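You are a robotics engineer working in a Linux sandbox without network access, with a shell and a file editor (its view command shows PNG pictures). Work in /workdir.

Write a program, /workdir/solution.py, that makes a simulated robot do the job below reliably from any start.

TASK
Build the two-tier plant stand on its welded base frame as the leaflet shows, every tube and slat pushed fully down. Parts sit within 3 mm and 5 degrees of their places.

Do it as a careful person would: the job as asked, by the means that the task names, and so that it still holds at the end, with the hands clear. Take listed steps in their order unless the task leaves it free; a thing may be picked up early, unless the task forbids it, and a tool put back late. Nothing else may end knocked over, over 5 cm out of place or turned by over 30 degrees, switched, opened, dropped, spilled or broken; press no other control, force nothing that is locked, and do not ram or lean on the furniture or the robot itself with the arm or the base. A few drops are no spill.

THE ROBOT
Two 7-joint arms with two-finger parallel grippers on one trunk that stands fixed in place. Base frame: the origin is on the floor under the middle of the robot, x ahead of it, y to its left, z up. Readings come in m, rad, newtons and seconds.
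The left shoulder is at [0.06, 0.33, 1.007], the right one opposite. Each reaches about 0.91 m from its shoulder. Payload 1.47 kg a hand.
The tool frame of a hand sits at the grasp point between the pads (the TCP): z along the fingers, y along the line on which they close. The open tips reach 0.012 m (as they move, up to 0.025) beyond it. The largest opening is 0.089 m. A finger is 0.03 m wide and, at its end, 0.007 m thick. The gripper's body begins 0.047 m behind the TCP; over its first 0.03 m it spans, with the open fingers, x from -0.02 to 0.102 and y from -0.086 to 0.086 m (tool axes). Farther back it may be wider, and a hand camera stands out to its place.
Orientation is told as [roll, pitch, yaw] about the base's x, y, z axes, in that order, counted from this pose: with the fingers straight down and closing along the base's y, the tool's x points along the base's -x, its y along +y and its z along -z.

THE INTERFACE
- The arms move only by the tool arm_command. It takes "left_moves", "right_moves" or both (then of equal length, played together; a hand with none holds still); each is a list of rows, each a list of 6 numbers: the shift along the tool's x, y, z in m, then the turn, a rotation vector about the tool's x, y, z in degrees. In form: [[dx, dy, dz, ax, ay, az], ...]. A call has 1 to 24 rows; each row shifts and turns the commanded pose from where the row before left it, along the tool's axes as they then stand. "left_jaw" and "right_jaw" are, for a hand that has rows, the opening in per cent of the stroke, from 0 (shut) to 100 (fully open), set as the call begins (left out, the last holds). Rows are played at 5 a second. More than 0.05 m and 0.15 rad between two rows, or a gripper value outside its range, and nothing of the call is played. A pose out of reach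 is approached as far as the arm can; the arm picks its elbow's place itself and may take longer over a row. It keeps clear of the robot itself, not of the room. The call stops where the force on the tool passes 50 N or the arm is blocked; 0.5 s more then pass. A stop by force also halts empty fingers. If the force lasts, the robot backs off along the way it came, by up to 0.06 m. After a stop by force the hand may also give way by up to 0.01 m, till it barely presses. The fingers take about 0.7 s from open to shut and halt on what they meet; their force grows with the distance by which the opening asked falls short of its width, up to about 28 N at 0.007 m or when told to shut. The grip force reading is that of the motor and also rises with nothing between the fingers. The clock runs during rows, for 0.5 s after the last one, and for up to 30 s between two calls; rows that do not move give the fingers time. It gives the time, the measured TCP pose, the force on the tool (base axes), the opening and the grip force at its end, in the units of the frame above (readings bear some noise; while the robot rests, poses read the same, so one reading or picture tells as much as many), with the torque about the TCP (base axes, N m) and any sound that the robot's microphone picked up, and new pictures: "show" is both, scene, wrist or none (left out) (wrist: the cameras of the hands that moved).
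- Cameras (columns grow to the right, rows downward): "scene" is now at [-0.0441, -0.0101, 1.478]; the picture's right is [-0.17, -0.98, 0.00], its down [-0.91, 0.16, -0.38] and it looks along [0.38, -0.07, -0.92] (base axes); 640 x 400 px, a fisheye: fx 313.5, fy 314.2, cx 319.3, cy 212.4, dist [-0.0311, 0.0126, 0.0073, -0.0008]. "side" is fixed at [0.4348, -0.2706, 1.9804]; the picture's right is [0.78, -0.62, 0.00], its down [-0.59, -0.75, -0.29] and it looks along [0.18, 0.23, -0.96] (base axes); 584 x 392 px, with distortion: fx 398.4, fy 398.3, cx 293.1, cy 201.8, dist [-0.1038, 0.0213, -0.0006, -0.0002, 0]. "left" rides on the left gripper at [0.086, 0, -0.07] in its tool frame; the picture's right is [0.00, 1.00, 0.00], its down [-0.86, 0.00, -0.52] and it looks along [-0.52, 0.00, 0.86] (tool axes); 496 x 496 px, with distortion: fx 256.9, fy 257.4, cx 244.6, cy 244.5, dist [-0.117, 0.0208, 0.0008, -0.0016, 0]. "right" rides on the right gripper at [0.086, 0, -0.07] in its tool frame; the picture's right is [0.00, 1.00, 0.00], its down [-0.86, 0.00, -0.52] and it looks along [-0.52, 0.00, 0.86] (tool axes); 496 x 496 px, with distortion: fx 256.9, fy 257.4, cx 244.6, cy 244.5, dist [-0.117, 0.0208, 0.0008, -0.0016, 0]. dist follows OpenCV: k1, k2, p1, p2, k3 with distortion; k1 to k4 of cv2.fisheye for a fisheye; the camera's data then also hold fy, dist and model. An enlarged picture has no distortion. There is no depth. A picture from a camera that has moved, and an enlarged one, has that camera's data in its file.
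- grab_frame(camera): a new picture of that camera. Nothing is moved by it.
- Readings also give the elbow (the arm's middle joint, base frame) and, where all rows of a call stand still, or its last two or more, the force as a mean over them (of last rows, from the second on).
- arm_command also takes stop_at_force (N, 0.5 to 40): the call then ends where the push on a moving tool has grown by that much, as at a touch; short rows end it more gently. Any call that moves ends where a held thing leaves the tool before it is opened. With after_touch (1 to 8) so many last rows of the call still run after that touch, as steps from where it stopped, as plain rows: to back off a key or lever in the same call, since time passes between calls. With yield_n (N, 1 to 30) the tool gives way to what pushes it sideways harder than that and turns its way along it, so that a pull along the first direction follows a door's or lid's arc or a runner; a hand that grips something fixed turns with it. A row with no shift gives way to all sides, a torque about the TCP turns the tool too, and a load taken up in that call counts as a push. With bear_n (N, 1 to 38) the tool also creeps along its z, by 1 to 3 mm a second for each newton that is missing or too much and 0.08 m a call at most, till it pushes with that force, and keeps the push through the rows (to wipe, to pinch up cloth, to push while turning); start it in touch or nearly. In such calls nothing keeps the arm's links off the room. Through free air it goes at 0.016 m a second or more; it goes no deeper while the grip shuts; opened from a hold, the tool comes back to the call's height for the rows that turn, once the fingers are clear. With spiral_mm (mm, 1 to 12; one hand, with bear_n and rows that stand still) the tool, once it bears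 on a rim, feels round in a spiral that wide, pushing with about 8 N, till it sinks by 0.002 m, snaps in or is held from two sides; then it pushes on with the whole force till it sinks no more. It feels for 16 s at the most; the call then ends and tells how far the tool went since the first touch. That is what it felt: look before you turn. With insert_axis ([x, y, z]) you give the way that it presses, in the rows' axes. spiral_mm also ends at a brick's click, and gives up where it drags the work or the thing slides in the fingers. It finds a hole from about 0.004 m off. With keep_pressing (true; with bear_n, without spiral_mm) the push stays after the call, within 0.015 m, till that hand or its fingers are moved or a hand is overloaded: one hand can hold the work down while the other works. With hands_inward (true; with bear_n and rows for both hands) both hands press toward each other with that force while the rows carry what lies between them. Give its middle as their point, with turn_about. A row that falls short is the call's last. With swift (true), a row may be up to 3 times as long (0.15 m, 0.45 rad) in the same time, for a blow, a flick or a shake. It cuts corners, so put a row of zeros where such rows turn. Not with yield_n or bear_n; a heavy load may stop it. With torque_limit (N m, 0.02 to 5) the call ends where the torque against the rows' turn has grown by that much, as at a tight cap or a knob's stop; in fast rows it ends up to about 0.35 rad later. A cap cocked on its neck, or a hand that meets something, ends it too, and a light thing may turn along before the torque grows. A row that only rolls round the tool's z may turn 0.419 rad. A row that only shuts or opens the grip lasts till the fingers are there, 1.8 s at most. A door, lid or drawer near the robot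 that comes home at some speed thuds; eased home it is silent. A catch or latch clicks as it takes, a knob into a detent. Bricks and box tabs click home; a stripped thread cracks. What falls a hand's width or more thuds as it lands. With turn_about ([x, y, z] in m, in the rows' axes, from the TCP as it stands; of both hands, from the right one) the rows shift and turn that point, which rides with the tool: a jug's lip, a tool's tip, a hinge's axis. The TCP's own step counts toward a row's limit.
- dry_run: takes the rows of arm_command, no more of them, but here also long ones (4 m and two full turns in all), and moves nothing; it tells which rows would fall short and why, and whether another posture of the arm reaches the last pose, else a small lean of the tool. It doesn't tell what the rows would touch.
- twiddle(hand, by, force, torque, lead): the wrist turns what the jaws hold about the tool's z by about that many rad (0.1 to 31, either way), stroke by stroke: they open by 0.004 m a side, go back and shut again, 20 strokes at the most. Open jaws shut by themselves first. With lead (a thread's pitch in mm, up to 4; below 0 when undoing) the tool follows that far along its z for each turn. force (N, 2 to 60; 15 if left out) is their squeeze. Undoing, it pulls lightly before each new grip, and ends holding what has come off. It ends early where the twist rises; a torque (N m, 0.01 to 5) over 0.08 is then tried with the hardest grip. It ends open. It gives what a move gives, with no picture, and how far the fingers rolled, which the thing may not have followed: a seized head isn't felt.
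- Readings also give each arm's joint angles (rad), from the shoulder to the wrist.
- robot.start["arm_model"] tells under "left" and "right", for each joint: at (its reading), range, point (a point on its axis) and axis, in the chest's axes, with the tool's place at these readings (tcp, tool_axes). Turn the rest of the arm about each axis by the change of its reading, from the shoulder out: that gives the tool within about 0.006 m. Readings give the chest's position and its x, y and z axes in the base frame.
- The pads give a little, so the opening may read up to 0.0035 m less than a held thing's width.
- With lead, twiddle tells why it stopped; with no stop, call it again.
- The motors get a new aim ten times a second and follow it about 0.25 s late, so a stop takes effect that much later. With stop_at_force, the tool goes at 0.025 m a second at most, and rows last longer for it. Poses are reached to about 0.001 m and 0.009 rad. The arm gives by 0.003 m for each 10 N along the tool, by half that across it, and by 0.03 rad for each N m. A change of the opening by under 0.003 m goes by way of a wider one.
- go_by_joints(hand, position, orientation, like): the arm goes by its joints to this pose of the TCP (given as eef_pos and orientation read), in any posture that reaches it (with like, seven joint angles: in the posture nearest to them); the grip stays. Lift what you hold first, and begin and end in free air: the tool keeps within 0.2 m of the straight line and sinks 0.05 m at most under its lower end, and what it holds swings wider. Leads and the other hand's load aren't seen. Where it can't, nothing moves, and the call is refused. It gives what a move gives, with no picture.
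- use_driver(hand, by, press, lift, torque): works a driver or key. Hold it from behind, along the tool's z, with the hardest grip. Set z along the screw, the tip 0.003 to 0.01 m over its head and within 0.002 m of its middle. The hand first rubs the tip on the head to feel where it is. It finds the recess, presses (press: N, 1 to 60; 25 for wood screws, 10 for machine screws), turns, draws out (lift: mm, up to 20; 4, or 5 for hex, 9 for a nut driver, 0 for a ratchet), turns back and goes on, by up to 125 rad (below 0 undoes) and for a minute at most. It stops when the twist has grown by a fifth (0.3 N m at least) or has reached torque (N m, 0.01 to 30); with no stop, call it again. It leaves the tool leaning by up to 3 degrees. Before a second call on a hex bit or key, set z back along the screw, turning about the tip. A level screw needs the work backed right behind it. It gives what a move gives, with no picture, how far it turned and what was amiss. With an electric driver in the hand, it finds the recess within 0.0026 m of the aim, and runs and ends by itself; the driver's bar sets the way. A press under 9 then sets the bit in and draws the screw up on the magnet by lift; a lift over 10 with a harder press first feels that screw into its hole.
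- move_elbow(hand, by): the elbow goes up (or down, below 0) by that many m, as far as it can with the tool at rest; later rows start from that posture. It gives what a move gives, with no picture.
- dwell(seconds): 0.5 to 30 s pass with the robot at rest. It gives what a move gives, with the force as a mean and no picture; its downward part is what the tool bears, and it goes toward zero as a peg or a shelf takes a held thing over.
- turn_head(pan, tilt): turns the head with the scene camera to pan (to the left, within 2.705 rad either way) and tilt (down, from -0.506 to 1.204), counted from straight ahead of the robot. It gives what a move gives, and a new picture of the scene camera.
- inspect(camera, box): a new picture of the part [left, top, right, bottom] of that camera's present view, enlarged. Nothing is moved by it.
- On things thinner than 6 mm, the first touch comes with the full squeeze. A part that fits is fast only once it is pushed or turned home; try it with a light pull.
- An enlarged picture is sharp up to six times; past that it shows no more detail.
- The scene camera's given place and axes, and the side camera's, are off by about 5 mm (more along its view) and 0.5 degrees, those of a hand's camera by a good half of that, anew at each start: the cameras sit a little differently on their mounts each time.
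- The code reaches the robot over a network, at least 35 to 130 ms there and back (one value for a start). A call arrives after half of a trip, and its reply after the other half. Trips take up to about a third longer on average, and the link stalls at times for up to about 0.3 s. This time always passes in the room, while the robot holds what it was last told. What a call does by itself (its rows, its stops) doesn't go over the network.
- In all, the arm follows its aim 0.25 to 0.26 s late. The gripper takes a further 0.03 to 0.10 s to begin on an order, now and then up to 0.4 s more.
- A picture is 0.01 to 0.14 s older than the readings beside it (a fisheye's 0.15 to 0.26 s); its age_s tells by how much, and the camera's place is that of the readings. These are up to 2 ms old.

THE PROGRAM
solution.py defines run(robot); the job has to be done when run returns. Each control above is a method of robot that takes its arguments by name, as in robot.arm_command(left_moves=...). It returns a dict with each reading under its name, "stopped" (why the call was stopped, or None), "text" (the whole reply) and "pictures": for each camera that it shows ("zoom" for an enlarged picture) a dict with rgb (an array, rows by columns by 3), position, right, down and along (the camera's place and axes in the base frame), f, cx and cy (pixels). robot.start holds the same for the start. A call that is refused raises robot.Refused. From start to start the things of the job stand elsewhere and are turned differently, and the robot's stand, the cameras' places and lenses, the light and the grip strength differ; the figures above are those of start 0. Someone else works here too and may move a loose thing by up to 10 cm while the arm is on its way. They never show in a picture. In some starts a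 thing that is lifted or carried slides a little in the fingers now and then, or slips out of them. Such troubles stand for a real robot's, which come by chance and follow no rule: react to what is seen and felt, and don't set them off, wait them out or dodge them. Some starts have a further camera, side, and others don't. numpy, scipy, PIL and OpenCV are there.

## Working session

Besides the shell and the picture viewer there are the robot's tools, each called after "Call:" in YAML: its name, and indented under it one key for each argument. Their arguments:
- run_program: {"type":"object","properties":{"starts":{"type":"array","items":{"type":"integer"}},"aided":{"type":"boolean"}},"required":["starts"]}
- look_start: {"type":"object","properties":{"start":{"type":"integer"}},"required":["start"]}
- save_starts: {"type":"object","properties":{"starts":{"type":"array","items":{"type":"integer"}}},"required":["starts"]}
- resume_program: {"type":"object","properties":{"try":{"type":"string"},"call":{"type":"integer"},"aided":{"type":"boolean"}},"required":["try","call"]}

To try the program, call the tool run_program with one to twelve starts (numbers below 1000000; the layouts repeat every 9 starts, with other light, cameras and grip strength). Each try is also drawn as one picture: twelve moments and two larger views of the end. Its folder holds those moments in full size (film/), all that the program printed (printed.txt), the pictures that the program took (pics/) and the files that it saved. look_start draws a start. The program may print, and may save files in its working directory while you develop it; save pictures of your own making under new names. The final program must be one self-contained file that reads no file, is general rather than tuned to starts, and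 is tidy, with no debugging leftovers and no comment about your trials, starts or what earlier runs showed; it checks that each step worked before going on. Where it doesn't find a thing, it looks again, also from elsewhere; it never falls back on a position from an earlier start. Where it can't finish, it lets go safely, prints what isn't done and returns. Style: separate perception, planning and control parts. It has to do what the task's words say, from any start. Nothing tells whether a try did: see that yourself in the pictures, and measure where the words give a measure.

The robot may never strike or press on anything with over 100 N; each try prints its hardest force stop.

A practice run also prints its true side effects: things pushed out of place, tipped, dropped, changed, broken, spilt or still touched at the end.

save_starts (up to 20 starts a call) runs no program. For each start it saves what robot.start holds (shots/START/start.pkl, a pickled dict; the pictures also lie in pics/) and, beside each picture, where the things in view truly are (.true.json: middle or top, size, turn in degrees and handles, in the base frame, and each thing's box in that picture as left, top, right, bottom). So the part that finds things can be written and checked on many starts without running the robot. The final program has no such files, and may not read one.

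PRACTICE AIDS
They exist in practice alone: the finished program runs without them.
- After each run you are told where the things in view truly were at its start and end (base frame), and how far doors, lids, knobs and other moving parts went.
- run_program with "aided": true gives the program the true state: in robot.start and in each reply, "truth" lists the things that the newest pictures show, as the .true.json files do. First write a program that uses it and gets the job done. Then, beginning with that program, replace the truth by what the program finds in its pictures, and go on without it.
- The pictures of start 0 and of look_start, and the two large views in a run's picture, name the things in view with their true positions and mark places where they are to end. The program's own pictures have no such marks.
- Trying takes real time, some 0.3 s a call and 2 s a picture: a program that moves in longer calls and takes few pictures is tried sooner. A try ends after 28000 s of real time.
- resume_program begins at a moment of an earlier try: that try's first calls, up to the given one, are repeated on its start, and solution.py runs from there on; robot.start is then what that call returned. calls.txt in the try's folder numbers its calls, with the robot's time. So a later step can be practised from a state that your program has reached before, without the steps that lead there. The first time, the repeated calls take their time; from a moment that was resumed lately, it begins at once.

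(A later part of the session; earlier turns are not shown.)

```bash
cd /workdir && ls && ls dev src && wc -l src/*.py && cat src/a_models.py
```

```text
dev
pics
runs
shots
solution.py
src
start0
dev:
base.py
build.sh
calib0.py
cam.py
debug.py
drops.py
ed.py
events.py
inhand.py
judge.py
kin.py
lg.sh
meas.py
mont.py
off.py
rp.py
sol.py
t1.py
t2.py
t_inhand.py
t_miss.py
t_plan.py
t_route.py
t_stock.py
vis0.py
x_drag.py
x_drop.py

src:
a_models.py
b_perception.py
c_planning.py
d_control.py
e_job.py
  269 src/a_models.py
  599 src/b_perception.py
  492 src/c_planning.py
  117 src/d_control.py
  334 src/e_job.py
 1811 total
"""Builds the two-tier plant stand: lower slats, uprights, top rails, top slats.

The file has five parts: models of the things, perception (finding and fitting those models in the pictures of the
hand cameras), planning (grasps, reach and clearance), control (moving one arm) and the job that ties them together.
Poses are 4 x 4 matrices in the robot's base frame; lengths are in metres.
"""
from collections import namedtuple
from contextlib import ExitStack, contextmanager
from functools import cache
from itertools import chain, islice, pairwise, product

import cv2
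import numpy as np
from scipy.ndimage import gaussian_filter1d, map_coordinates, maximum_filter, maximum_filter1d
from scipy.optimize import least_squares
from scipy.sparse.csgraph import dijkstra
from scipy.spatial import KDTree
from scipy.spatial.transform import Rotation

# ======================================================================================================================
# Geometry
# ======================================================================================================================

X, Y, Z = np.eye(3)
DEGREE = np.pi / 180


def shift(x=0.0, y=0.0, z=0.0):
    pose = np.eye(4)
    pose[:3, 3] = x, y, z
    return pose


def motion(twist):
    """The pose given by a shift (first three numbers) and a rotation vector (last three)."""
    pose = shift(*twist[:3])
    pose[:3, :3] = cv2.Rodrigues(np.array(twist[3:], float))[0]
    return pose


def twist_of(pose):
    return np.r_[pose[:3, 3], Rotation.from_matrix(pose[:3, :3]).as_rotvec()]


def turn(axis, degrees):
    return motion(np.r_[0, 0, 0, axis * degrees * DEGREE])


def inverse(pose):
    return np.linalg.inv(pose)


def apply(pose, points):
    return points @ pose[:3, :3].T + pose[:3, 3]


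def unit(vectors):
    return vectors / np.maximum(np.linalg.norm(vectors, axis=-1, keepdims=True), 1e-12)


def gap(a, b):
    """Distance and angle between two poses."""
    twist = twist_of(inverse(a) @ b)
    return np.linalg.norm(twist[:3]), np.linalg.norm(twist[3:])


def between(a, b, share):
    return a @ motion(share * twist_of(inverse(a) @ b))


def hand_pose(position, heading, lean):
    """A tool pose whose fingers lean from straight down toward the heading, with the camera on that side."""
    return shift(*position) @ turn(Z, heading) @ turn(Y, -lean) @ turn(X, 180)


# ======================================================================================================================
# Models
# ======================================================================================================================

PAINT, WOOD, STEEL, TABLE, HAND, NOTHING = range(6)


def box(centre, size, material, bevel=0.0):
    return np.r_[centre, np.array(size) / 2, material, bevel]


class Shape:
    """A rigid thing made of boxes. A part's x runs along its length, from the middle of its first box."""

    def __init__(self, name, boxes, symmetries=(np.eye(4),)):
        self.name = name
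        self.boxes = np.array(boxes)
        self.symmetries = list(symmetries)
        self.half = self.boxes[0, 3:6]
        self.material = int(self.boxes[0, 6])
        self.radius = np.linalg.norm(np.abs(self.boxes[:, :3]) + self.boxes[:, 3:6], axis=1).max()


class Body:
    """A shape at a pose."""

    def __init__(self, shape, pose):
        self.shape, self.pose = shape, pose

    @property
    def position(self):
        return self.pose[:3, 3]


def distances(points, bodies):
    """How far each point is from the nearest of the bodies; below zero inside one."""
    least = np.full(len(points), np.inf)
    for body in bodies:
        local = body.pose[:3, :3].T @ (points - body.position).T
        for solid in body.shape.boxes:
            beyond = np.abs(local - solid[:3, None]) - solid[3:6, None]
            least = np.minimum(least, np.linalg.norm(np.maximum(beyond, 0), axis=0) + np.minimum(beyond.max(0), 0))
    return least


def surface_points(shape, spacing):
    """Points all over the faces of a shape's boxes; on big boxes they lie farther apart."""
    points = []
    for solid in shape.boxes:
        counts = np.ceil(2 * solid[3:6] / max(spacing, solid[3:6].min() * 0.5)).astype(int) + 1
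        lattice = np.array(list(product(*(np.linspace(-1, 1, count) for count in counts))))
        points.append(solid[:3] + lattice[np.abs(lattice).max(1) == 1] * solid[3:6])
    return np.vstack(points)


@cache
def part_points(shape):
    return surface_points(shape, 0.008)


def lowered(body, height):
    """The body's pose when it is moved up or down until its lowest point is at that height."""
    boxes = body.shape.boxes
    lowest = (apply(body.pose, boxes[:, :3])[:, 2] - boxes[:, 3:6] @ np.abs(body.pose[2, :3])).min()
    return shift(z=height - lowest) @ body.pose


class Slot:
    """A part's place on the frame, and how deep it goes onto its pins or plugs there."""

    def __init__(self, name, shape, pose, depth):
        self.name, self.shape, self.pose, self.depth = name, shape, pose, depth


SIDES = (1, -1)
HALF_TURNS = [np.eye(4), turn(Z, 180)]
QUARTER_TURNS = [flip @ turn(X, roll) for flip in HALF_TURNS for roll in (0, 180, 90, 270)]
CORNER_X, CORNER_Y, BAR, BEVEL, WALL = 0.08, 0.1, 0.02, 0.0015, 0.0015
PIN, PLUG, HOLE_RADIUS = (0.008, 0.008, 0.012), (0.016, 0.016, 0.024), 0.0048
LOWER_PINS, UPPER_PINS = (0.046, 0.0, -0.046), (0.069, 0.023, -0.023, -0.069)
LOWER_DECK, UPPER_DECK = 0.024, 0.164

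SLAT = Shape("slat", [box((0, 0, 0), (0.226, 0.03, 0.015), WOOD)],
             [flip @ turn(X, roll) for flip in HALF_TURNS for roll in (0, 180)])
TUBE = Shape("upright", [box((0, 0, 0), (0.12, BAR, BAR), PAINT)], QUARTER_TURNS)
RAIL = Shape("top rail", [box((0, 0, 0), (0.18, BAR, BAR), PAINT, BEVEL)]
             + [box((side * CORNER_X, 0, -0.022), PLUG, STEEL) for side in SIDES]
             + [box((x, 0, 0.016), PIN, STEEL) for x in UPPER_PINS], HALF_TURNS)
FRAME = Shape("base frame", [box((0, side * CORNER_Y, 0.014), (0.18, BAR, BAR), PAINT, BEVEL) for side in SIDES]
              + [box((side * CORNER_X, 0, 0.014), (BAR, 0.18, BAR), PAINT, BEVEL) for side in SIDES]
              + [box((a * CORNER_X, b * CORNER_Y, 0.036), PLUG, STEEL) for a, b in product(SIDES, SIDES)]
              + [box((x, side * CORNER_Y, 0.03), PIN, STEEL) for x, side in product(LOWER_PINS, SIDES)], HALF_TURNS)
HOLDER = Shape("parts holder", [box((0, 0, 0.004), (0.28, 0.116, 0.008), WOOD)]
               + [box((x, side * 0.032, 0.015), (0.014, 0.014, 0.014), WOOD)
                  for x, side in product((-0.121, -0.069), SIDES)]
               + [box((0.047 + a * CORNER_X, b * 0.032 + c * 0.012, 0.015), (0.024, 0.006, 0.014), WOOD)
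                  for a, b, c in product(SIDES, SIDES, SIDES)], HALF_TURNS)

PARTS = (RAIL, TUBE, SLAT)

# Where the holder keeps the uprights and rails.
POCKETS = ([(TUBE, shift(x, side * 0.032, 0.068) @ turn(Y, -90)) for x, side in product((-0.121, -0.069), SIDES)]
           + [(RAIL, shift(0.047, side * 0.032, 0.042)) for side in SIDES])

# The leaflet's steps in their order.
STEPS = [[Slot(f"lower slat {i + 1}", SLAT, shift(x, 0, LOWER_DECK + SLAT.half[2]) @ turn(Z, 90), PIN[2])
          for i, x in enumerate(LOWER_PINS)],
         [Slot(f"upright {i + 1}", TUBE, shift(a * CORNER_X, b * CORNER_Y, LOWER_DECK + 0.06) @ turn(Y, -90), PLUG[2])
          for i, (a, b) in enumerate(product(SIDES, SIDES))],
         [Slot(f"top rail {i + 1}", RAIL, shift(0, side * CORNER_Y, UPPER_DECK - BAR / 2), PLUG[2])
          for i, side in enumerate(SIDES)],
         [Slot(f"top slat {i + 1}", SLAT, shift(x, 0, UPPER_DECK + SLAT.half[2]) @ turn(Z, 90), PIN[2])
          for i, x in enumerate(UPPER_PINS)]]
SLOTS = [slot for step in STEPS for slot in step]


@cache
def borne_by(slot):
    """The later parts that sit on this one."""
    return [other for other in SLOTS[SLOTS.index(slot) + 1:]
            if distances(apply(other.pose, part_points(other.shape)), [Body(slot.shape, slot.pose)]).min() < 0.002]


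HANDS = ("left", "right")
STROKE, FINGER_REACH, FINGER_HALF_WIDTH = 0.089, 0.025, 0.015


def gripper_shape(opening, camera=True):
    """The gripper in its tool frame: fingers, links, housing and, if asked for, wrist and camera."""
    spans = [(-0.022, 0.03, -0.057, 0.057, -0.15, -0.045)]
    for side in SIDES:
        for half_width, thickness, back, front in ((FINGER_HALF_WIDTH, 0.007, -0.025, FINGER_REACH),
                                                   (0.01, 0.013, -0.025, 0.011),
                                                   (0.013, 0.021, -0.036, -0.014), (0.013, 0.034, -0.045, -0.027),
                                                   (0.009, 0.049, -0.075, -0.036)):
            inner, outer = sorted((side * opening / 2, side * (opening / 2 + thickness)))
            spans.append((-half_width, half_width, inner, outer, back, front))
    if camera:
        spans += [(0.03, 0.102, -0.023, 0.023, -0.11, -0.047), (-0.05, 0.05, -0.05, 0.05, -0.29, -0.11)]
    spans = np.array(spans)
    return Shape("gripper", [box((low + high) / 2, high - low, HAND) for low, high in zip(spans[:, ::2], spans[:, 1::2])])


# The part of the room that the program works in: about the height at which it looks for the table top, and how far
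# to the sides and ahead the arms go.
WORK_HEIGHT, WORK_FRONT, WORK_BACK, WORK_SIDE = 0.74, 0.46, 1.0, 0.6


class Scene:
    """What is known of the things on the table."""

    def __init__(self):
        self.height, self.front = WORK_HEIGHT, WORK_FRONT
        self.frame = self.holder = None
        self.seated = []
        self.loose = []

    def table(self):
        size = (1.0, 2 * WORK_SIDE, 0.04)
        return Body(Shape("table", [box((0, 0, 0), size, TABLE)]), shift(self.front + 0.5, 0, self.height - 0.02))

    def bounds(self):
        """The walls at the sides, and the back of the table, where the leaflet stands."""
        walls = [box((0.7, side * (WORK_SIDE + 0.1), 1), (1.4, 0.2, 2), NOTHING) for side in SIDES]
        return Body(Shape("bounds", walls + [box((1.11, 0, self.height), (0.4, 0.57, 0.54), NOTHING)]), np.eye(4))

    def stand(self, slots=None):
        """The frame with the parts that sit on it and the deep shade under the lower slats, as one body."""
        boxes = [FRAME.boxes]
        for slot in self.seated if slots is None else slots:
            own = slot.shape.boxes
            boxes.append(np.c_[apply(slot.pose, own[:, :3]), own[:, 3:6] @ np.abs(slot.pose[:3, :3].T), own[:, 6:]])
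            if slot in STEPS[0]:
                boxes.append(box((slot.pose[0, 3], 0, 0), (0.05, 2 * CORNER_Y, 0.001), NOTHING))
        return Body(Shape("stand", np.vstack(boxes)), self.frame.pose)

    def others(self, *left_out):
        """Table, holder and loose parts."""
        return [body for body in [self.table(), self.holder] + self.loose if body and body not in left_out]

    def bodies(self, *left_out):
        return self.others(*left_out) + ([self.stand()] if self.frame else [])

    def open_slots(self):
        """The places still to be filled in the first unfinished step."""
        unfilled = ([slot for slot in step if slot not in self.seated] for step in STEPS)
        return next((slots for slots in unfilled if slots), [])

    def missing(self, shape):
        """How many parts of a shape are neither on the stand nor known to lie about."""
        return (sum(slot.shape is shape for slot in SLOTS if slot not in self.seated)
                - sum(part.shape is shape for part in self.loose))
```

```bash
cd /workdir && cat src/b_perception.py
```

```text
# ======================================================================================================================
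# Perception
# ======================================================================================================================

Fit = namedtuple("Fit", "pose quality missed support covariance")

# How far a pose may be off before a fit: shifts, then turns.
RESTING = np.array([0.002, 0.002, 0.0005, 0.2 * DEGREE, 0.2 * DEGREE, 1 * DEGREE])
NUDGED = np.array([0.006, 0.006, 0.001, 0.3 * DEGREE, 0.3 * DEGREE, 2.5 * DEGREE])
SIGHTED = np.array([0.016, 0.006, 0.001, 0.3 * DEGREE, 0.3 * DEGREE, 5 * DEGREE])
ADRIFT = np.array([0.016, 0.007, 0.008, 8 * DEGREE, 6 * DEGREE, 5 * DEGREE])
ON_PINS = np.array([0.001, 0.001, 0.003, 1.5 * DEGREE, 1.5 * DEGREE, 0.7 * DEGREE])
GRIPPED = np.array([0.0008, 0.0005, 0.0008, 0.3 * DEGREE, 0.4 * DEGREE, 0.3 * DEGREE])
SLID = np.array([0.001, 0.0005, 0.003, 0.3 * DEGREE, 0.8 * DEGREE, 0.3 * DEGREE])
SWUNG = np.array([0.003, 0.0005, 0.004, 0.3 * DEGREE, 4 * DEGREE, 0.3 * DEGREE])
UNCALIBRATED = np.array([0.005, 0.005, 0.005, 1.5 * DEGREE, 1.5 * DEGREE, 1.5 * DEGREE])
GOOD_FIT, SURE_FIT = 0.55, 0.75  # qualities of a fit
CONFIRMED, REFUTED = 0.2, 0.45  # shares of its edges that are missed
GLARE = 0.15  # pixels by which the light side of an edge spills over the dark one


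def cast(eye, rays, bodies):
    """For each ray from the eye: the multiple of it at which it first meets a body, and that body's material."""
    depth, material = np.full(len(rays), np.inf), np.full(len(rays), NOTHING)
    lengths = np.linalg.norm(rays, axis=1)
    for body in bodies:
        toward = body.position - eye
        ahead = np.flatnonzero(toward @ toward - (rays @ toward / lengths) ** 2 < body.shape.radius ** 2)
        if not len(ahead):
            continue
        origin = apply(inverse(body.pose), eye)
        local = body.pose[:3, :3].T @ rays[ahead].T
        slope = 1 / np.where(np.abs(local) < 1e-9, 1e-9, local)
        steepness = np.abs(slope)
        for solid in body.shape.boxes:
            middle, half = (solid[:3] - origin)[:, None] * slope, solid[3:6, None] * steepness
            enter, leave = (middle - half).max(0), (middle + half).min(0)
            hit = (enter < leave) & (enter > 0) & (enter < depth[ahead])
            depth[ahead[hit]], material[ahead[hit]] = enter[hit], solid[6]
    return depth, material


def colour_cast(rgb):
    """A camera's colour for grey, from a picture whose upper part is mostly table and wall."""
    upper = rgb[:len(rgb) * 3 // 5].reshape(-1, 3) + 1.0
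    lighter = upper[upper[:, 2] >= np.median(upper[:, 2])]
    return np.median(lighter / lighter[:, 1:2], axis=0)


class View:
    """A picture of a hand camera, with the camera's pose and the gripper that hides a part of it."""

    def __init__(self, hand, picture, tool, opening, mount, grey):
        self.hand, self.tool = hand, tool
        self.stated = shift(*picture["position"])
        axes = np.c_[picture["right"], picture["down"], picture["along"]]
        self.stated[:3, :3] = Rotation.from_matrix(axes).as_matrix()
        self.remount(mount)
        self.lens = np.array([[picture["f"], 0, picture["cx"]], [0, picture["fy"], picture["cy"]], [0, 0, 1]])
        self.distortion = np.array(picture["dist"], float)
        self.gripper = Body(gripper_shape(opening, camera=False), tool)
        self.gripper.shape.boxes[:, 3:6] += 0.001
        rgb = (picture["rgb"] / grey).astype(np.float32)
        self.size = len(rgb)
        self.red, self.warmth = rgb[..., 0].copy(), rgb[..., 0] - rgb[..., 2]

    def remount(self, mount):
        """Corrects the stated camera pose by the error of its mount."""
        self.pose = self.stated @ motion(mount)
        self.eye = self.pose[:3, 3]

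    def project(self, points):
        local = (points - self.eye) @ self.pose[:3, :3]
        depth = np.maximum(local[..., 2], 1e-3)
        x, y = local[..., 0] / depth, local[..., 1] / depth
        k1, k2, p1, p2, k3 = self.distortion
        r2 = x * x + y * y
        gain = 1 + r2 * (k1 + r2 * (k2 + r2 * k3))
        x, y = x * gain + 2 * p1 * x * y + p2 * (r2 + 2 * x * x), y * gain + p1 * (r2 + 2 * y * y) + 2 * p2 * x * y
        return np.stack([self.lens[0, 0] * x + self.lens[0, 2], self.lens[1, 1] * y + self.lens[1, 2]], -1)

    def rays(self, pixels):
        flat = cv2.undistortPointsIter(pixels.reshape(-1, 1, 2).astype(float), self.lens, self.distortion, None, None,
                                       (cv2.TERM_CRITERIA_COUNT, 15, 0)).reshape(-1, 2)
        return unit(np.c_[flat, np.ones(len(flat))]) @ self.pose[:3, :3].T

    def contains(self, pixels, margin=4):
        return ((pixels > margin) & (pixels < self.size - 1 - margin)).all(-1)

    def likeness(self, material):
        """How much each pixel looks like bare wood or like dark paint, from 0 to 1."""
        red, warmth = cv2.blur(self.red, (3, 3)), cv2.blur(self.warmth, (3, 3))
        wood = np.clip((warmth / (red + 25) - 0.12) / 0.08, 0, 1)
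        if material == WOOD:
            return wood
        around = cv2.morphologyEx(red, cv2.MORPH_CLOSE, np.ones((51, 51), np.uint8))
        return np.clip((0.83 - red / (around + 1)) / 0.18, 0, 1) * (1 - wood)


def read(image, pixels):
    return map_coordinates(image, [pixels[..., 1], pixels[..., 0]], order=1, mode="nearest")


# ---------------------------------------------------------------------------------------------------- fitting to edges

LENGTHWISE, CROSSWISE, HOLE, BORE = range(4)


@cache
def edge_points(shape):
    """Points on the edges of a shape's long boxes and of its holes, one a row: place, normals of the two faces,
    material, bevel and kind of edge."""
    rows = []
    for solid in shape.boxes[(shape.boxes[:, 3:6].max(1) > 0.05) & (shape.boxes[:, 6] != NOTHING)]:
        centre, half = solid[:3], solid[3:6]
        for along, a, b in product(range(3), SIDES, SIDES):
            tangent, first, second = np.roll(np.eye(3), -along, axis=0) * [[1], [a], [b]]
            reach = half[along] - 0.002
            count = max(2, int(reach / (0.002 if reach > 0.02 else 0.0008)))
            corner = centre + (first + second) * half
            rows += [np.r_[corner + tangent * t, first, second, solid[6:], CROSSWISE if along else LENGTHWISE]
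                     for t in np.linspace(-reach, reach, count)]
    if shape is SLAT:
        for end, side, angle in product(SIDES, SIDES, np.arange(14) * np.pi / 7):
            out = np.array([np.cos(angle), np.sin(angle), 0])
            hole = end * CORNER_Y * X + side * shape.half[2] * Z
            rows.append(np.r_[hole + HOLE_RADIUS * out, side * Z, -out, WOOD, 0, HOLE])
    if shape is TUBE:
        for end, out, t in product(SIDES, (Y, Z, -Y, -Z), np.linspace(-0.006, 0.006, 6)):
            place = end * shape.half[0] * X + out * (BAR / 2 - WALL) + t * np.cross(X, out)
            rows.append(np.r_[place, end * X, out, PAINT, 0, BORE])
    return np.array(rows)


def visible_edges(body, edges, view, others):
    """The edge points that should show in the view, with their tangents and outward directions.

    An outline is seen against something of another look and well behind it, since shadows blur an edge close to
    the table. Wood is also seen by the rim of a face that the light from above falls on, unless the next face is lit
    as well. A tube's upper end is seen, from near, by its dark bore."""
    turned = body.pose[:3, :3].T
    points, first, second = apply(body.pose, edges[:, :3]), edges[:, 3:6] @ turned, edges[:, 6:9] @ turned
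    wood, bore = edges[:, 9] == WOOD, edges[:, 11] == BORE
    swap = ((second[:, 2] > first[:, 2]) & ~bore)[:, None]
    upper, lower = np.where(swap, second, first), np.where(swap, first, second)
    sight, distance = unit(view.eye - points), np.linalg.norm(view.eye - points, axis=1)
    upper_seen, lower_seen = (upper * sight).sum(1), (lower * sight).sum(1)
    outline = (upper_seen * lower_seen < 0) & ~bore
    rim = (upper[:, 2] > 0.35) & (upper_seen > 0.2) & (outline | (upper[:, 2] - lower[:, 2] > 0.6))
    flank = outline & (upper_seen > 0.1) & (upper[:, 2] > -0.1)
    keep = np.select([wood, bore], [rim | flank, (upper[:, 2] > 0.7) & (upper_seen > 0.6) & (distance < 0.18)], outline)
    keep &= view.contains(view.project(points))
    points, upper, lower, sight, distance, wood, bore, outline, rim, edges = (
        column[keep] for column in (points, upper, lower, sight, distance, wood, bore, outline, rim, edges))
    tangent = np.cross(upper, lower)
    out = unit(np.cross(tangent, sight))
    out *= np.sign((out * np.where(outline[:, None], upper + lower, lower)).sum(1))[:, None]
    points = points + edges[:, 10:11] * (out - upper - lower)
    rays, aside = points - view.eye, out * distance[:, None] * 2.5 / view.lens[0, 0]
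    bodies = others + [body, view.gripper]
    depth, inner = cast(view.eye, rays - 0.6 * aside, bodies)
    seen = (inner == edges[:, 9]) & ((1 - depth) * distance < np.where(wood | bore, 0.005, 0.02))
    for side, backdrop in ((1.2, bodies), (-0.4, others)):
        depth, outer = cast(view.eye, rays + side * aside, backdrop)
        behind = (depth - 1) * distance
        sets_off_wood = ((outer != HAND) & (behind > np.where(rim, -0.003, 0.016))
                         & ((outer != WOOD) | (edges[:, 11] == HOLE) | (~outline & (behind < 0.01))))
        sets_off_paint = np.isin(outer, (TABLE, WOOD)) & (behind > np.where(lower[:, 2] < -0.7, 0.04, 0.011))
        seen &= bore | np.where(wood, sets_off_wood, sets_off_paint)
    return points[seen], tangent[seen], out[seen], wood[seen], edges[seen, 11]


def edge_profiles(body, edges, views, others, pivot, offsets):
    """For each visible edge point: the picture's contrast at the offsets across it, how many pixels it moves across
    for each coordinate of a twist about the pivot, and its kind."""
    contrasts, slopes, kinds = [np.zeros((0, len(offsets)))], [np.zeros((0, 6))], [np.zeros(0)]
    for view in views:
        points, tangent, out, wood, kind = visible_edges(body, edges, view, others)
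        if not len(points):
            continue
        pixels = view.project(points)
        along = unit(view.project(points + 1e-4 * tangent) - pixels)
        across = along[:, ::-1] * [1, -1]
        across *= np.sign(((view.project(points + 1e-4 * out) - pixels) * across).sum(1))[:, None]
        pull = np.stack([((view.project(points + 1e-5 * axis) - pixels) * across).sum(1) / 1e-5
                         for axis in pivot[:3, :3].T], 1)
        slopes.append(np.c_[pull, np.cross(apply(inverse(pivot), points), pull)])
        line = pixels[:, None] + (offsets + np.where(wood, GLARE, -GLARE)[:, None])[..., None] * across[:, None]
        profile = np.mean([np.where(wood[:, None], -read(view.warmth, line + side * along[:, None]),
                                    read(view.red, line + side * along[:, None])) for side in (-1, 0, 1)], axis=0)
        contrasts.append(gaussian_filter1d(profile, 1.4, axis=1, order=1) * 2)
        kinds.append(kind)
    return np.vstack(contrasts), np.vstack(slopes), np.concatenate(kinds)


def best_twist(contrast, slopes, offsets, spread):
    """Tries twists within the spread, ever more finely about the best so far and about none at all, for the one that
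    puts most edge points on an edge."""
    random = np.random.default_rng(0)
    strength = np.tanh(np.maximum(contrast, 0) / 10)
    starts = np.arange(len(slopes)) * len(offsets)
    best = unmoved = np.zeros((5, 6))
    for scale, width in ((1.2, 13), (0.4, 9), (0.15, 5), (0.06, 3)):
        parents = np.r_[best, unmoved]
        twists = np.r_[parents, random.choice(parents, 2000) + random.normal(size=(2000, 6)) * spread * scale]
        columns = np.clip(np.rint((twists @ slopes.T - offsets[0]) * 2), 0, len(offsets) - 1).astype(int)
        scores = maximum_filter1d(strength, width, axis=1).take(starts + columns).mean(1)
        best = twists[np.argsort(0.003 * ((twists / spread) ** 2).sum(1) - scores)[:20]]
    return best[0]


def nearest_edges(contrast, offsets):
    """The offset of the strongest edge on each profile, and whether there is one."""
    rows, peak = np.arange(len(contrast)), contrast[:, 1:-1].argmax(1) + 1
    left, top, right = (contrast[rows, peak + step] for step in (-1, 0, 1))
    refinement = np.clip(0.5 * (left - right) / np.minimum(left - 2 * top + right, -1e-6), -1, 1)
    return offsets[peak] + 0.5 * refinement, (top > 4) & (top >= left) & (top >= right)


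def fit(body, views, others, spread, pivot=None):
    """Fits a body's pose to its edges in the views.

    The spread tells how far the pose may be off, along and about the axes of the pivot (the base's axes at the body
    unless given). The quality is the share of edge points found, on the lengthwise or the other edges, whichever is
    worse. Missed is the share of all that should show and don't; a bore may be too dark to show. The support is the
    number found. The covariance tells how well the views pin the pose down."""
    pivot = shift(*body.position) if pivot is None else pivot
    edges, local = edge_points(body.shape), inverse(pivot) @ body.pose
    twist = np.zeros(6)
    for reach in (45, 3, 2.5, 2.5):
        offsets = np.arange(-reach, reach + 0.1, 0.5)
        moved = pivot @ motion(twist)
        contrast, slopes, kinds = edge_profiles(Body(body.shape, moved @ local), edges, views, others, moved, offsets)
        if len(slopes) < 8:
            return Fit(body.pose, 0.0, 0.0, 0, np.diag(spread ** 2))
        if reach > 3:
            twist = best_twist(contrast, slopes, offsets, spread)
            continue
        found, valid = nearest_edges(contrast, offsets)
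        step = np.zeros(6)
        for tolerance in (1.5, 0.8, 0.5, 0.5):
            weights = valid / (1 + ((found - slopes @ step) / tolerance) ** 2) / 0.8 ** 2
            information = slopes.T @ (slopes * weights[:, None]) + np.diag(spread ** -2)
            step = np.linalg.solve(information, slopes.T @ (weights * found) - twist / spread ** 2)
        twist = twist + step
    matched = valid & (np.abs(found - slopes @ step) < 1.0)
    due = matched | (kinds != BORE)
    quality = min(matched[group].sum() / (due[group].sum() + 2) for group in (kinds == LENGTHWISE, kinds != LENGTHWISE))
    missed = (due & ~matched).sum() / (due.sum() + 10)
    return Fit(pivot @ motion(twist) @ local, quality, missed, matched.sum(), np.linalg.inv(information))


def calibrate(views, scene):
    """The errors of the two camera mounts and the frame's pose that make all views of the frame agree."""
    fits = [(view, fit(scene.frame, [view], scene.others(), UNCALIBRATED)) for view in views]
    fits = [(view, found) for view, found in fits if found.quality > GOOD_FIT]
    if any(sum(view.hand == hand for view, _ in fits) < 2 for hand in HANDS):
        return None
    arm_noise = np.diag([0.0004] * 3 + [0.002] * 3) ** 2
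    weights = [np.linalg.inv(np.linalg.cholesky(found.covariance + arm_noise)) for _, found in fits]
< truncated lines 261-307 >
...indices((side, side)).reshape(2, -1).T[:, ::-1] * 2.0
        depth, seen = (a.reshape(side, side) for a in cast(view.eye, view.rays(pixels), known + [view.gripper]))
        rival = PAINT if material == WOOD else WOOD
        vote, like_rival = view.likeness(material)[::2, ::2], view.likeness(rival)[::2, ::2]
        explained = np.isin(seen, (material, HAND, NOTHING) if material == PAINT else (material, HAND))
        explained = cv2.dilate(explained.astype(np.uint8), np.ones((3, 3), np.uint8)) > 0
        vote[(explained & (vote > 0.3)) | ((like_rival > 0.5) & (seen != rival))] = -1
        return vote, depth + np.where(seen == TABLE, 0.03, 0.004)

    def at(self, points):
        index = np.clip(np.rint((points - self.corner) / self.CELL).astype(int), 0, np.array(self.cells.shape) - 1)
        return self.cells[index[..., 0], index[..., 1], index[..., 2]]

    def filled(self):
        return self.corner + np.argwhere(self.cells > 0.4) * self.CELL

    def clear_around(self, body, margin=0.008):
        index = np.argwhere(self.cells > 0)
        near = index[distances(self.corner + index * self.CELL, [body]) < margin]
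        self.cells[tuple(near.T)] = 0


def footprint(shape):
    """Points well inside and just outside the outline of a shape, at the height of its first box."""
    random = np.random.default_rng(0)
    reach = (np.abs(shape.boxes[:, :2]) + shape.boxes[:, 3:5]).max(0) + 0.015
    points = np.c_[random.uniform(-reach, reach, (1500, 2)), np.full(1500, shape.boxes[0, 2])]
    columns = shape.boxes[shape.boxes[:, 6] == shape.material] * [1, 1, 1, 1, 1, 99, 1, 1]
    depth = distances(points, [Body(Shape(shape.name, columns), np.eye(4))])
    return points[(depth < -0.004) & (depth > -0.016)][:40], points[(depth > 0.005) & (depth < 0.012)][:40]


def best_match(shape, hull, heights=None):
    """The pose at which the shape fills the hull best, and its score: lying level between two heights of its first
    box, or else at any height and slope."""
    random = np.random.default_rng(0)
    inside, outside = footprint(shape)

    def scores(turned, places):
        return (hull.at(places[:, None] + inside @ turned.T).mean(1) - hull.at(places[:, None] + outside @ turned.T).mean(1))

    seeds = hull.filled()
    level = heights is not None
    if level:
        seeds = seeds[(seeds[:, 2] >= heights[0]) & (seeds[:, 2] <= heights[1])]
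    if not len(seeds):
        return None, 0.0
    seeds = random.permutation(seeds)[:1200]
    anchor = shape.boxes[0, :3]
    slopes = [0] if level else [0, *range(8, 40, 10), *range(-8, -40, -10), 50, -50, 65, -65, 78, -78, 90]
    best, best_score = None, -1.0
    for yaw, slope in product(range(0, 180, 5 if level else 8), slopes):
        turned = (turn(Z, yaw) @ turn(Y, slope))[:3, :3]
        found = scores(turned, seeds - turned @ anchor)
        if found.max() > best_score:
            best, best_score = (seeds[found.argmax()] - turned @ anchor, yaw, slope), found.max()
    for _ in range(60):
        place, yaw, slope = best
        yaw, slope = yaw + random.normal(0, 1.5), slope + (0 if level else random.normal(0, 2))
        turned = (turn(Z, yaw) @ turn(Y, slope))[:3, :3]
        places = place + random.normal(size=(40, 3)) * [0.008, 0.003, 0 if level else 0.003] @ turned.T
        found = scores(turned, places)
        if found.max() > best_score:
            best, best_score = (places[found.argmax()], yaw, slope), found.max()
    return shift(*best[0]) @ turn(Z, best[1]) @ turn(Y, best[2]), best_score


def plug_contrast(rail, views, others):
    """How clearly the pictures show something at a rail's pins and plugs."""
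    steel = Shape("plugs", rail.shape.boxes[rail.shape.boxes[:, 6] == STEEL])
    points = apply(rail.pose, surface_points(steel, 0.003))
    contrast = [0.0]
    for view in views:
        depth, material = cast(view.eye, points - view.eye, others + [rail, view.gripper])
        pixels = view.project(points)
        shown = view.contains(pixels) & (material == STEEL)
        slope = np.hypot(*np.gradient(cv2.GaussianBlur(view.red, (0, 0), 0.8)))
        contrast += list(read(slope, pixels[shown]))
    return np.mean(contrast)


def rested(body, others):
    """The pose at which a body, let down from a little higher, comes to rest; its own if there is none close by."""
    drops, points = np.arange(-0.014, 0.04, 0.002), apply(body.pose, part_points(body.shape))
    room = distances((points - drops[:, None, None] * Z).reshape(-1, 3), others).reshape(len(drops), -1).min(1)
    first = np.argmax(room < -0.001)
    return shift(z=-drops[first - 1]) @ body.pose if first else body.pose


def identify(shape, pose, level, views, scene):
    """Tries the ways in which a part may lie about a rough pose of its long axis; the best Fit."""
    others = scene.bodies()
    if level:
        spread, rolls = SIGHTED, (0,) if shape is TUBE else (0, 90)
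        guesses = [lowered(Body(shape, pose @ turn(X, roll)), scene.height) for roll in rolls]
    else:
        spread, guesses = ADRIFT, [pose @ turn(X, roll) for roll in range(0, 180 if shape is SLAT else 90, 30)]
        guesses += [rested(Body(shape, guess), others) for guess in guesses[::3]]

    def refit(guess, share):
        return fit(Body(shape, guess), views, others, spread * share, levelled(guess, guess[2, 3]) if level else guess)

    best = max((refit(refit(guess, 1).pose, 0.4) for guess in guesses), key=lambda found: found.quality)
    best = max(best, refit(best.pose, 0.25), key=lambda found: found.quality)
    if shape is RAIL:
        poses = [best.pose @ turn(X, roll) for roll in (0, 90, 180, 270)]
        poses = [pose for pose in poses if lowered(Body(RAIL, pose), scene.height)[2, 3] < pose[2, 3] + 0.005] or poses
        best = best._replace(pose=max(poses, key=lambda pose: plug_contrast(Body(RAIL, pose), views, others)))
    return best


def facing_away(pose):
    """Of the two poses that a half turn makes alike, the one whose x points away from the robot."""
    return pose if pose[0, 0] >= 0 else pose @ HALF_TURNS[1]


def levelled(pose, height):
    return shift(pose[0, 3], pose[1, 3], height) @ turn(Z, np.arctan2(pose[1, 0], pose[0, 0]) / DEGREE)


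def first_sight(views, scene):
    """The frame's pose while the table's height and the camera mounts are known only roughly, or None."""
    pose, score = best_match(FRAME, Hull(PAINT, views, scene, scene.others()), scene.height + np.array([-0.01, 0.04]))
    if score < 0.5:
        return None
    for spread in (UNCALIBRATED * [1, 1, 2.5, 0.2, 0.2, 2], UNCALIBRATED * [0.5, 0.5, 1, 0.2, 0.2, 0.5]):
        scene.height = min(scene.height, pose[2, 3])
        pose = fit(Body(FRAME, pose), views, scene.others(), spread).pose
    scene.height = pose[2, 3]
    return facing_away(levelled(pose, scene.height))


def table_front(views, scene):
    """Where the light table top ends toward the robot."""
    xs, ys = np.arange(WORK_FRONT - 0.04, WORK_FRONT + 0.16, 0.002), np.linspace(-0.45, 0.45, 19)
    points = np.array([(x, y, scene.height) for y in ys for x in xs])
    rises = []
    for view in views:
        pixels = view.project(points)
        free = view.contains(pixels) & np.isinf(cast(view.eye, points - view.eye, [view.gripper])[0])
        light, free = np.log(read(view.red, pixels) + 10).reshape(len(ys), -1), free.reshape(len(ys), -1)
        rises.append(np.where(free[:, 4:] & free[:, :-4], light[:, 4:] - light[:, :-4], 0))
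    return xs[2 + np.mean(rises, axis=(0, 1)).argmax()]


def update_stand(views, scene, others, spread=RESTING):
    """Fits the stand where it was last seen, and takes the new pose if the views are good enough; the Fit."""
    found = fit(scene.stand(), views, others, spread)
    if found.quality > GOOD_FIT:
        scene.frame.pose = levelled(found.pose, scene.height)
    return found


def search_stand(views, scene):
    hull = Hull(PAINT, views, scene, [scene.table()])
    pose, _ = best_match(FRAME, hull, scene.height + np.array([0.01, 0.02]))
    if pose is None:
        return False
    last = scene.frame.pose
    scene.frame.pose = levelled(min((pose @ half for half in HALF_TURNS), key=lambda p: gap(p, last)[1]), scene.height)
    if update_stand(views, scene, scene.others(), NUDGED).quality > GOOD_FIT:
        return True
    scene.frame.pose = last
    return False


def parts_in_pockets(holder, views, scene):
    """The uprights and rails that stand in the holder at this pose and aren't known yet."""
    expected = [Body(shape, holder.pose @ pocket) for shape, pocket in POCKETS if scene.missing(shape) > 0]
    expected = [part for part in expected if all(gap(part.pose, known.pose)[0] > 0.015 for known in scene.loose)]
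    around = scene.bodies(scene.holder) + [holder]
    fits = [(part, fit(part, views, around + [other for other in expected if other is not part], RESTING))
            for part in expected]
    return [Body(part.shape, found.pose) for part, found in fits if found.quality > GOOD_FIT]


def update_holder(views, scene):
    """Finds the holder, where it was or anywhere, and what it holds."""
    found = scene.holder and fit(scene.holder, views, scene.bodies(scene.holder), NUDGED)
    if found and found.missed < REFUTED:
        holders = [Body(HOLDER, levelled(found.pose, scene.height))]
    else:
        last, scene.holder = scene.holder, None
        pose, score = best_match(HOLDER, Hull(WOOD, views, scene, scene.bodies()), scene.height + np.array([0.002, 0.01]))
        if score < 0.5:
            scene.holder = last
            return
        pose = fit(Body(HOLDER, levelled(pose, scene.height)), views, scene.bodies(), NUDGED).pose
        holders = [Body(HOLDER, levelled(pose, scene.height) @ half) for half in HALF_TURNS]
        holders.sort(key=lambda holder: gap(holder.pose, last.pose)[1] if last else 0)
    scene.holder, parts = max(((holder, parts_in_pockets(holder, views, scene)) for holder in holders),
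                              key=lambda choice: len(choice[1]))
    scene.loose += parts


def can_lie(part, scene):
    """Whether a part at this pose would stay out of everything else that is known, and rest on something. Its ends
    may hold a peg or a plug."""
    points, core = part_points(part.shape), np.linspace(X, -X, 20) * (part.shape.half[0] - 0.03)
    points = points[np.abs(points[:, 1:]).max(1) >= part.shape.half[1:].min()]
    room = distances(apply(part.pose, points), scene.bodies())
    if room.min() < -0.004 or distances(apply(part.pose, core), scene.bodies()).min() < 0:
        return False
    touching = points[room < 0.005, 0]
    return len(touching) > 0 and (abs(part.pose[2, 0]) > 0.8 or (touching.min() < 0.01 and touching.max() > -0.01))


def search_parts(shape, views, scene):
    """Looks for the missing parts of a shape: first lying level on the table, then in any attitude. Doubtful finds
    are taken only where sure ones don't make up the number."""
    if scene.missing(shape) <= 0:
        return
    hull, doubtful = Hull(shape.material, views, scene, scene.bodies()), []
    hull.clear_around(scene.table(), 0.006)
    hull.clear_around(scene.bounds(), 0.02)
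    hull.clear_around(scene.stand(), 0.002)
    cells = hull.cells
    for height in [0.012] + [0.036] * (shape is RAIL) + [None]:
        hull.cells, level, failures = cells.copy(), height is not None, 0
        for part in scene.loose:
            hull.clear_around(part, 0.004)
        while scene.missing(shape) > 0 and failures < (3 if level else 5):
            pose, score = best_match(shape, hull, scene.height + height + np.array([-0.002, 0.002]) if level else None)
            if score < 0.25:
                break
            hull.clear_around(Body(shape, pose))
            found = identify(shape, pose, level, views, scene)
            if found.quality > SURE_FIT and can_lie(Body(shape, found.pose), scene):
                scene.loose.append(Body(shape, found.pose))
            else:
                doubtful += [found] if found.quality > GOOD_FIT else []
                failures += 1
    for found in sorted(doubtful, key=lambda found: -found.quality):
        if scene.missing(shape) > 0 and can_lie(Body(shape, found.pose), scene):
            scene.loose.append(Body(shape, found.pose))


def misplacement(slot, views, scene):
    """Fits a part at its place on the stand: the Fit, and how far the worse of its ends is from there."""
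    place = Body(slot.shape, scene.frame.pose @ slot.pose)
    others = scene.others() + [scene.stand([other for other in scene.seated if other is not slot])]
    found = fit(place, views, others, ON_PINS)
    ends = np.array([X, -X]) * slot.shape.half[0]
    return found, np.linalg.norm(apply(found.pose, ends) - apply(place.pose, ends), axis=1).max()


def take_stock(views, scene):
    """Brings the scene up to date from views of the whole table; whether the stand was found."""
    if update_stand(views, scene, scene.others(), NUDGED).quality < GOOD_FIT and not search_stand(views, scene):
        return False
    for part in list(scene.loose):
        found = fit(part, views, scene.bodies(part), RESTING)
        if found.quality > SURE_FIT:
            part.pose = found.pose
        else:
            scene.loose.remove(part)
    for slot in reversed(list(scene.seated)):
        if not any(other in scene.seated for other in borne_by(slot)):
            found, error = misplacement(slot, views, scene)
            if found.missed > REFUTED or (found.quality > GOOD_FIT and error > 0.004):
                scene.seated.remove(slot)
    for slot in SLOTS:
        if slot in scene.open_slots() and scene.missing(slot.shape) > 0:
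            found, error = misplacement(slot, views, scene)
            if found.quality > 0.7 and error < 0.003:
                scene.seated.append(slot)
    update_holder(views, scene)
    for shape in PARTS:
        search_parts(shape, views, scene)
    return True


def fit_in_hand(body, view, scene):
    """Fits a held part: as it lay between the pads before, or slid down between them, or swung about them. The
    freer a fit, the better the picture has to bear it out."""
    closing = view.tool[:3, 1]
    pivot = view.tool.copy()
    if abs(closing[2]) < 0.8:
        up = unit(Z - closing[2] * closing)
        pivot[:3, :3] = np.c_[np.cross(closing, up), closing, up]
    others = scene.bodies()

    def moved(drop, angle, spread):
        guess = pivot @ shift(z=-drop) @ turn(Y, angle) @ inverse(pivot) @ body.pose
        return fit(Body(body.shape, guess), [view], others, spread, pivot)

    fits = [(1.0, moved(0, 0, GRIPPED))]
    if fits[0][1].missed > 0.08:
        fits += [(0.9, moved(drop, 0, SLID)) for drop in (0.003, 0.009, 0.015, 0.021)]
    if min(found.missed for _, found in fits) > CONFIRMED:
        fits += [(0.7, moved(0.003, angle, SWUNG)) for angle in (0, -8, 8, -16, 16)]
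    return max(fits, key=lambda entry: entry[0] * entry[1].support * (1 - entry[1].missed))[1]
```

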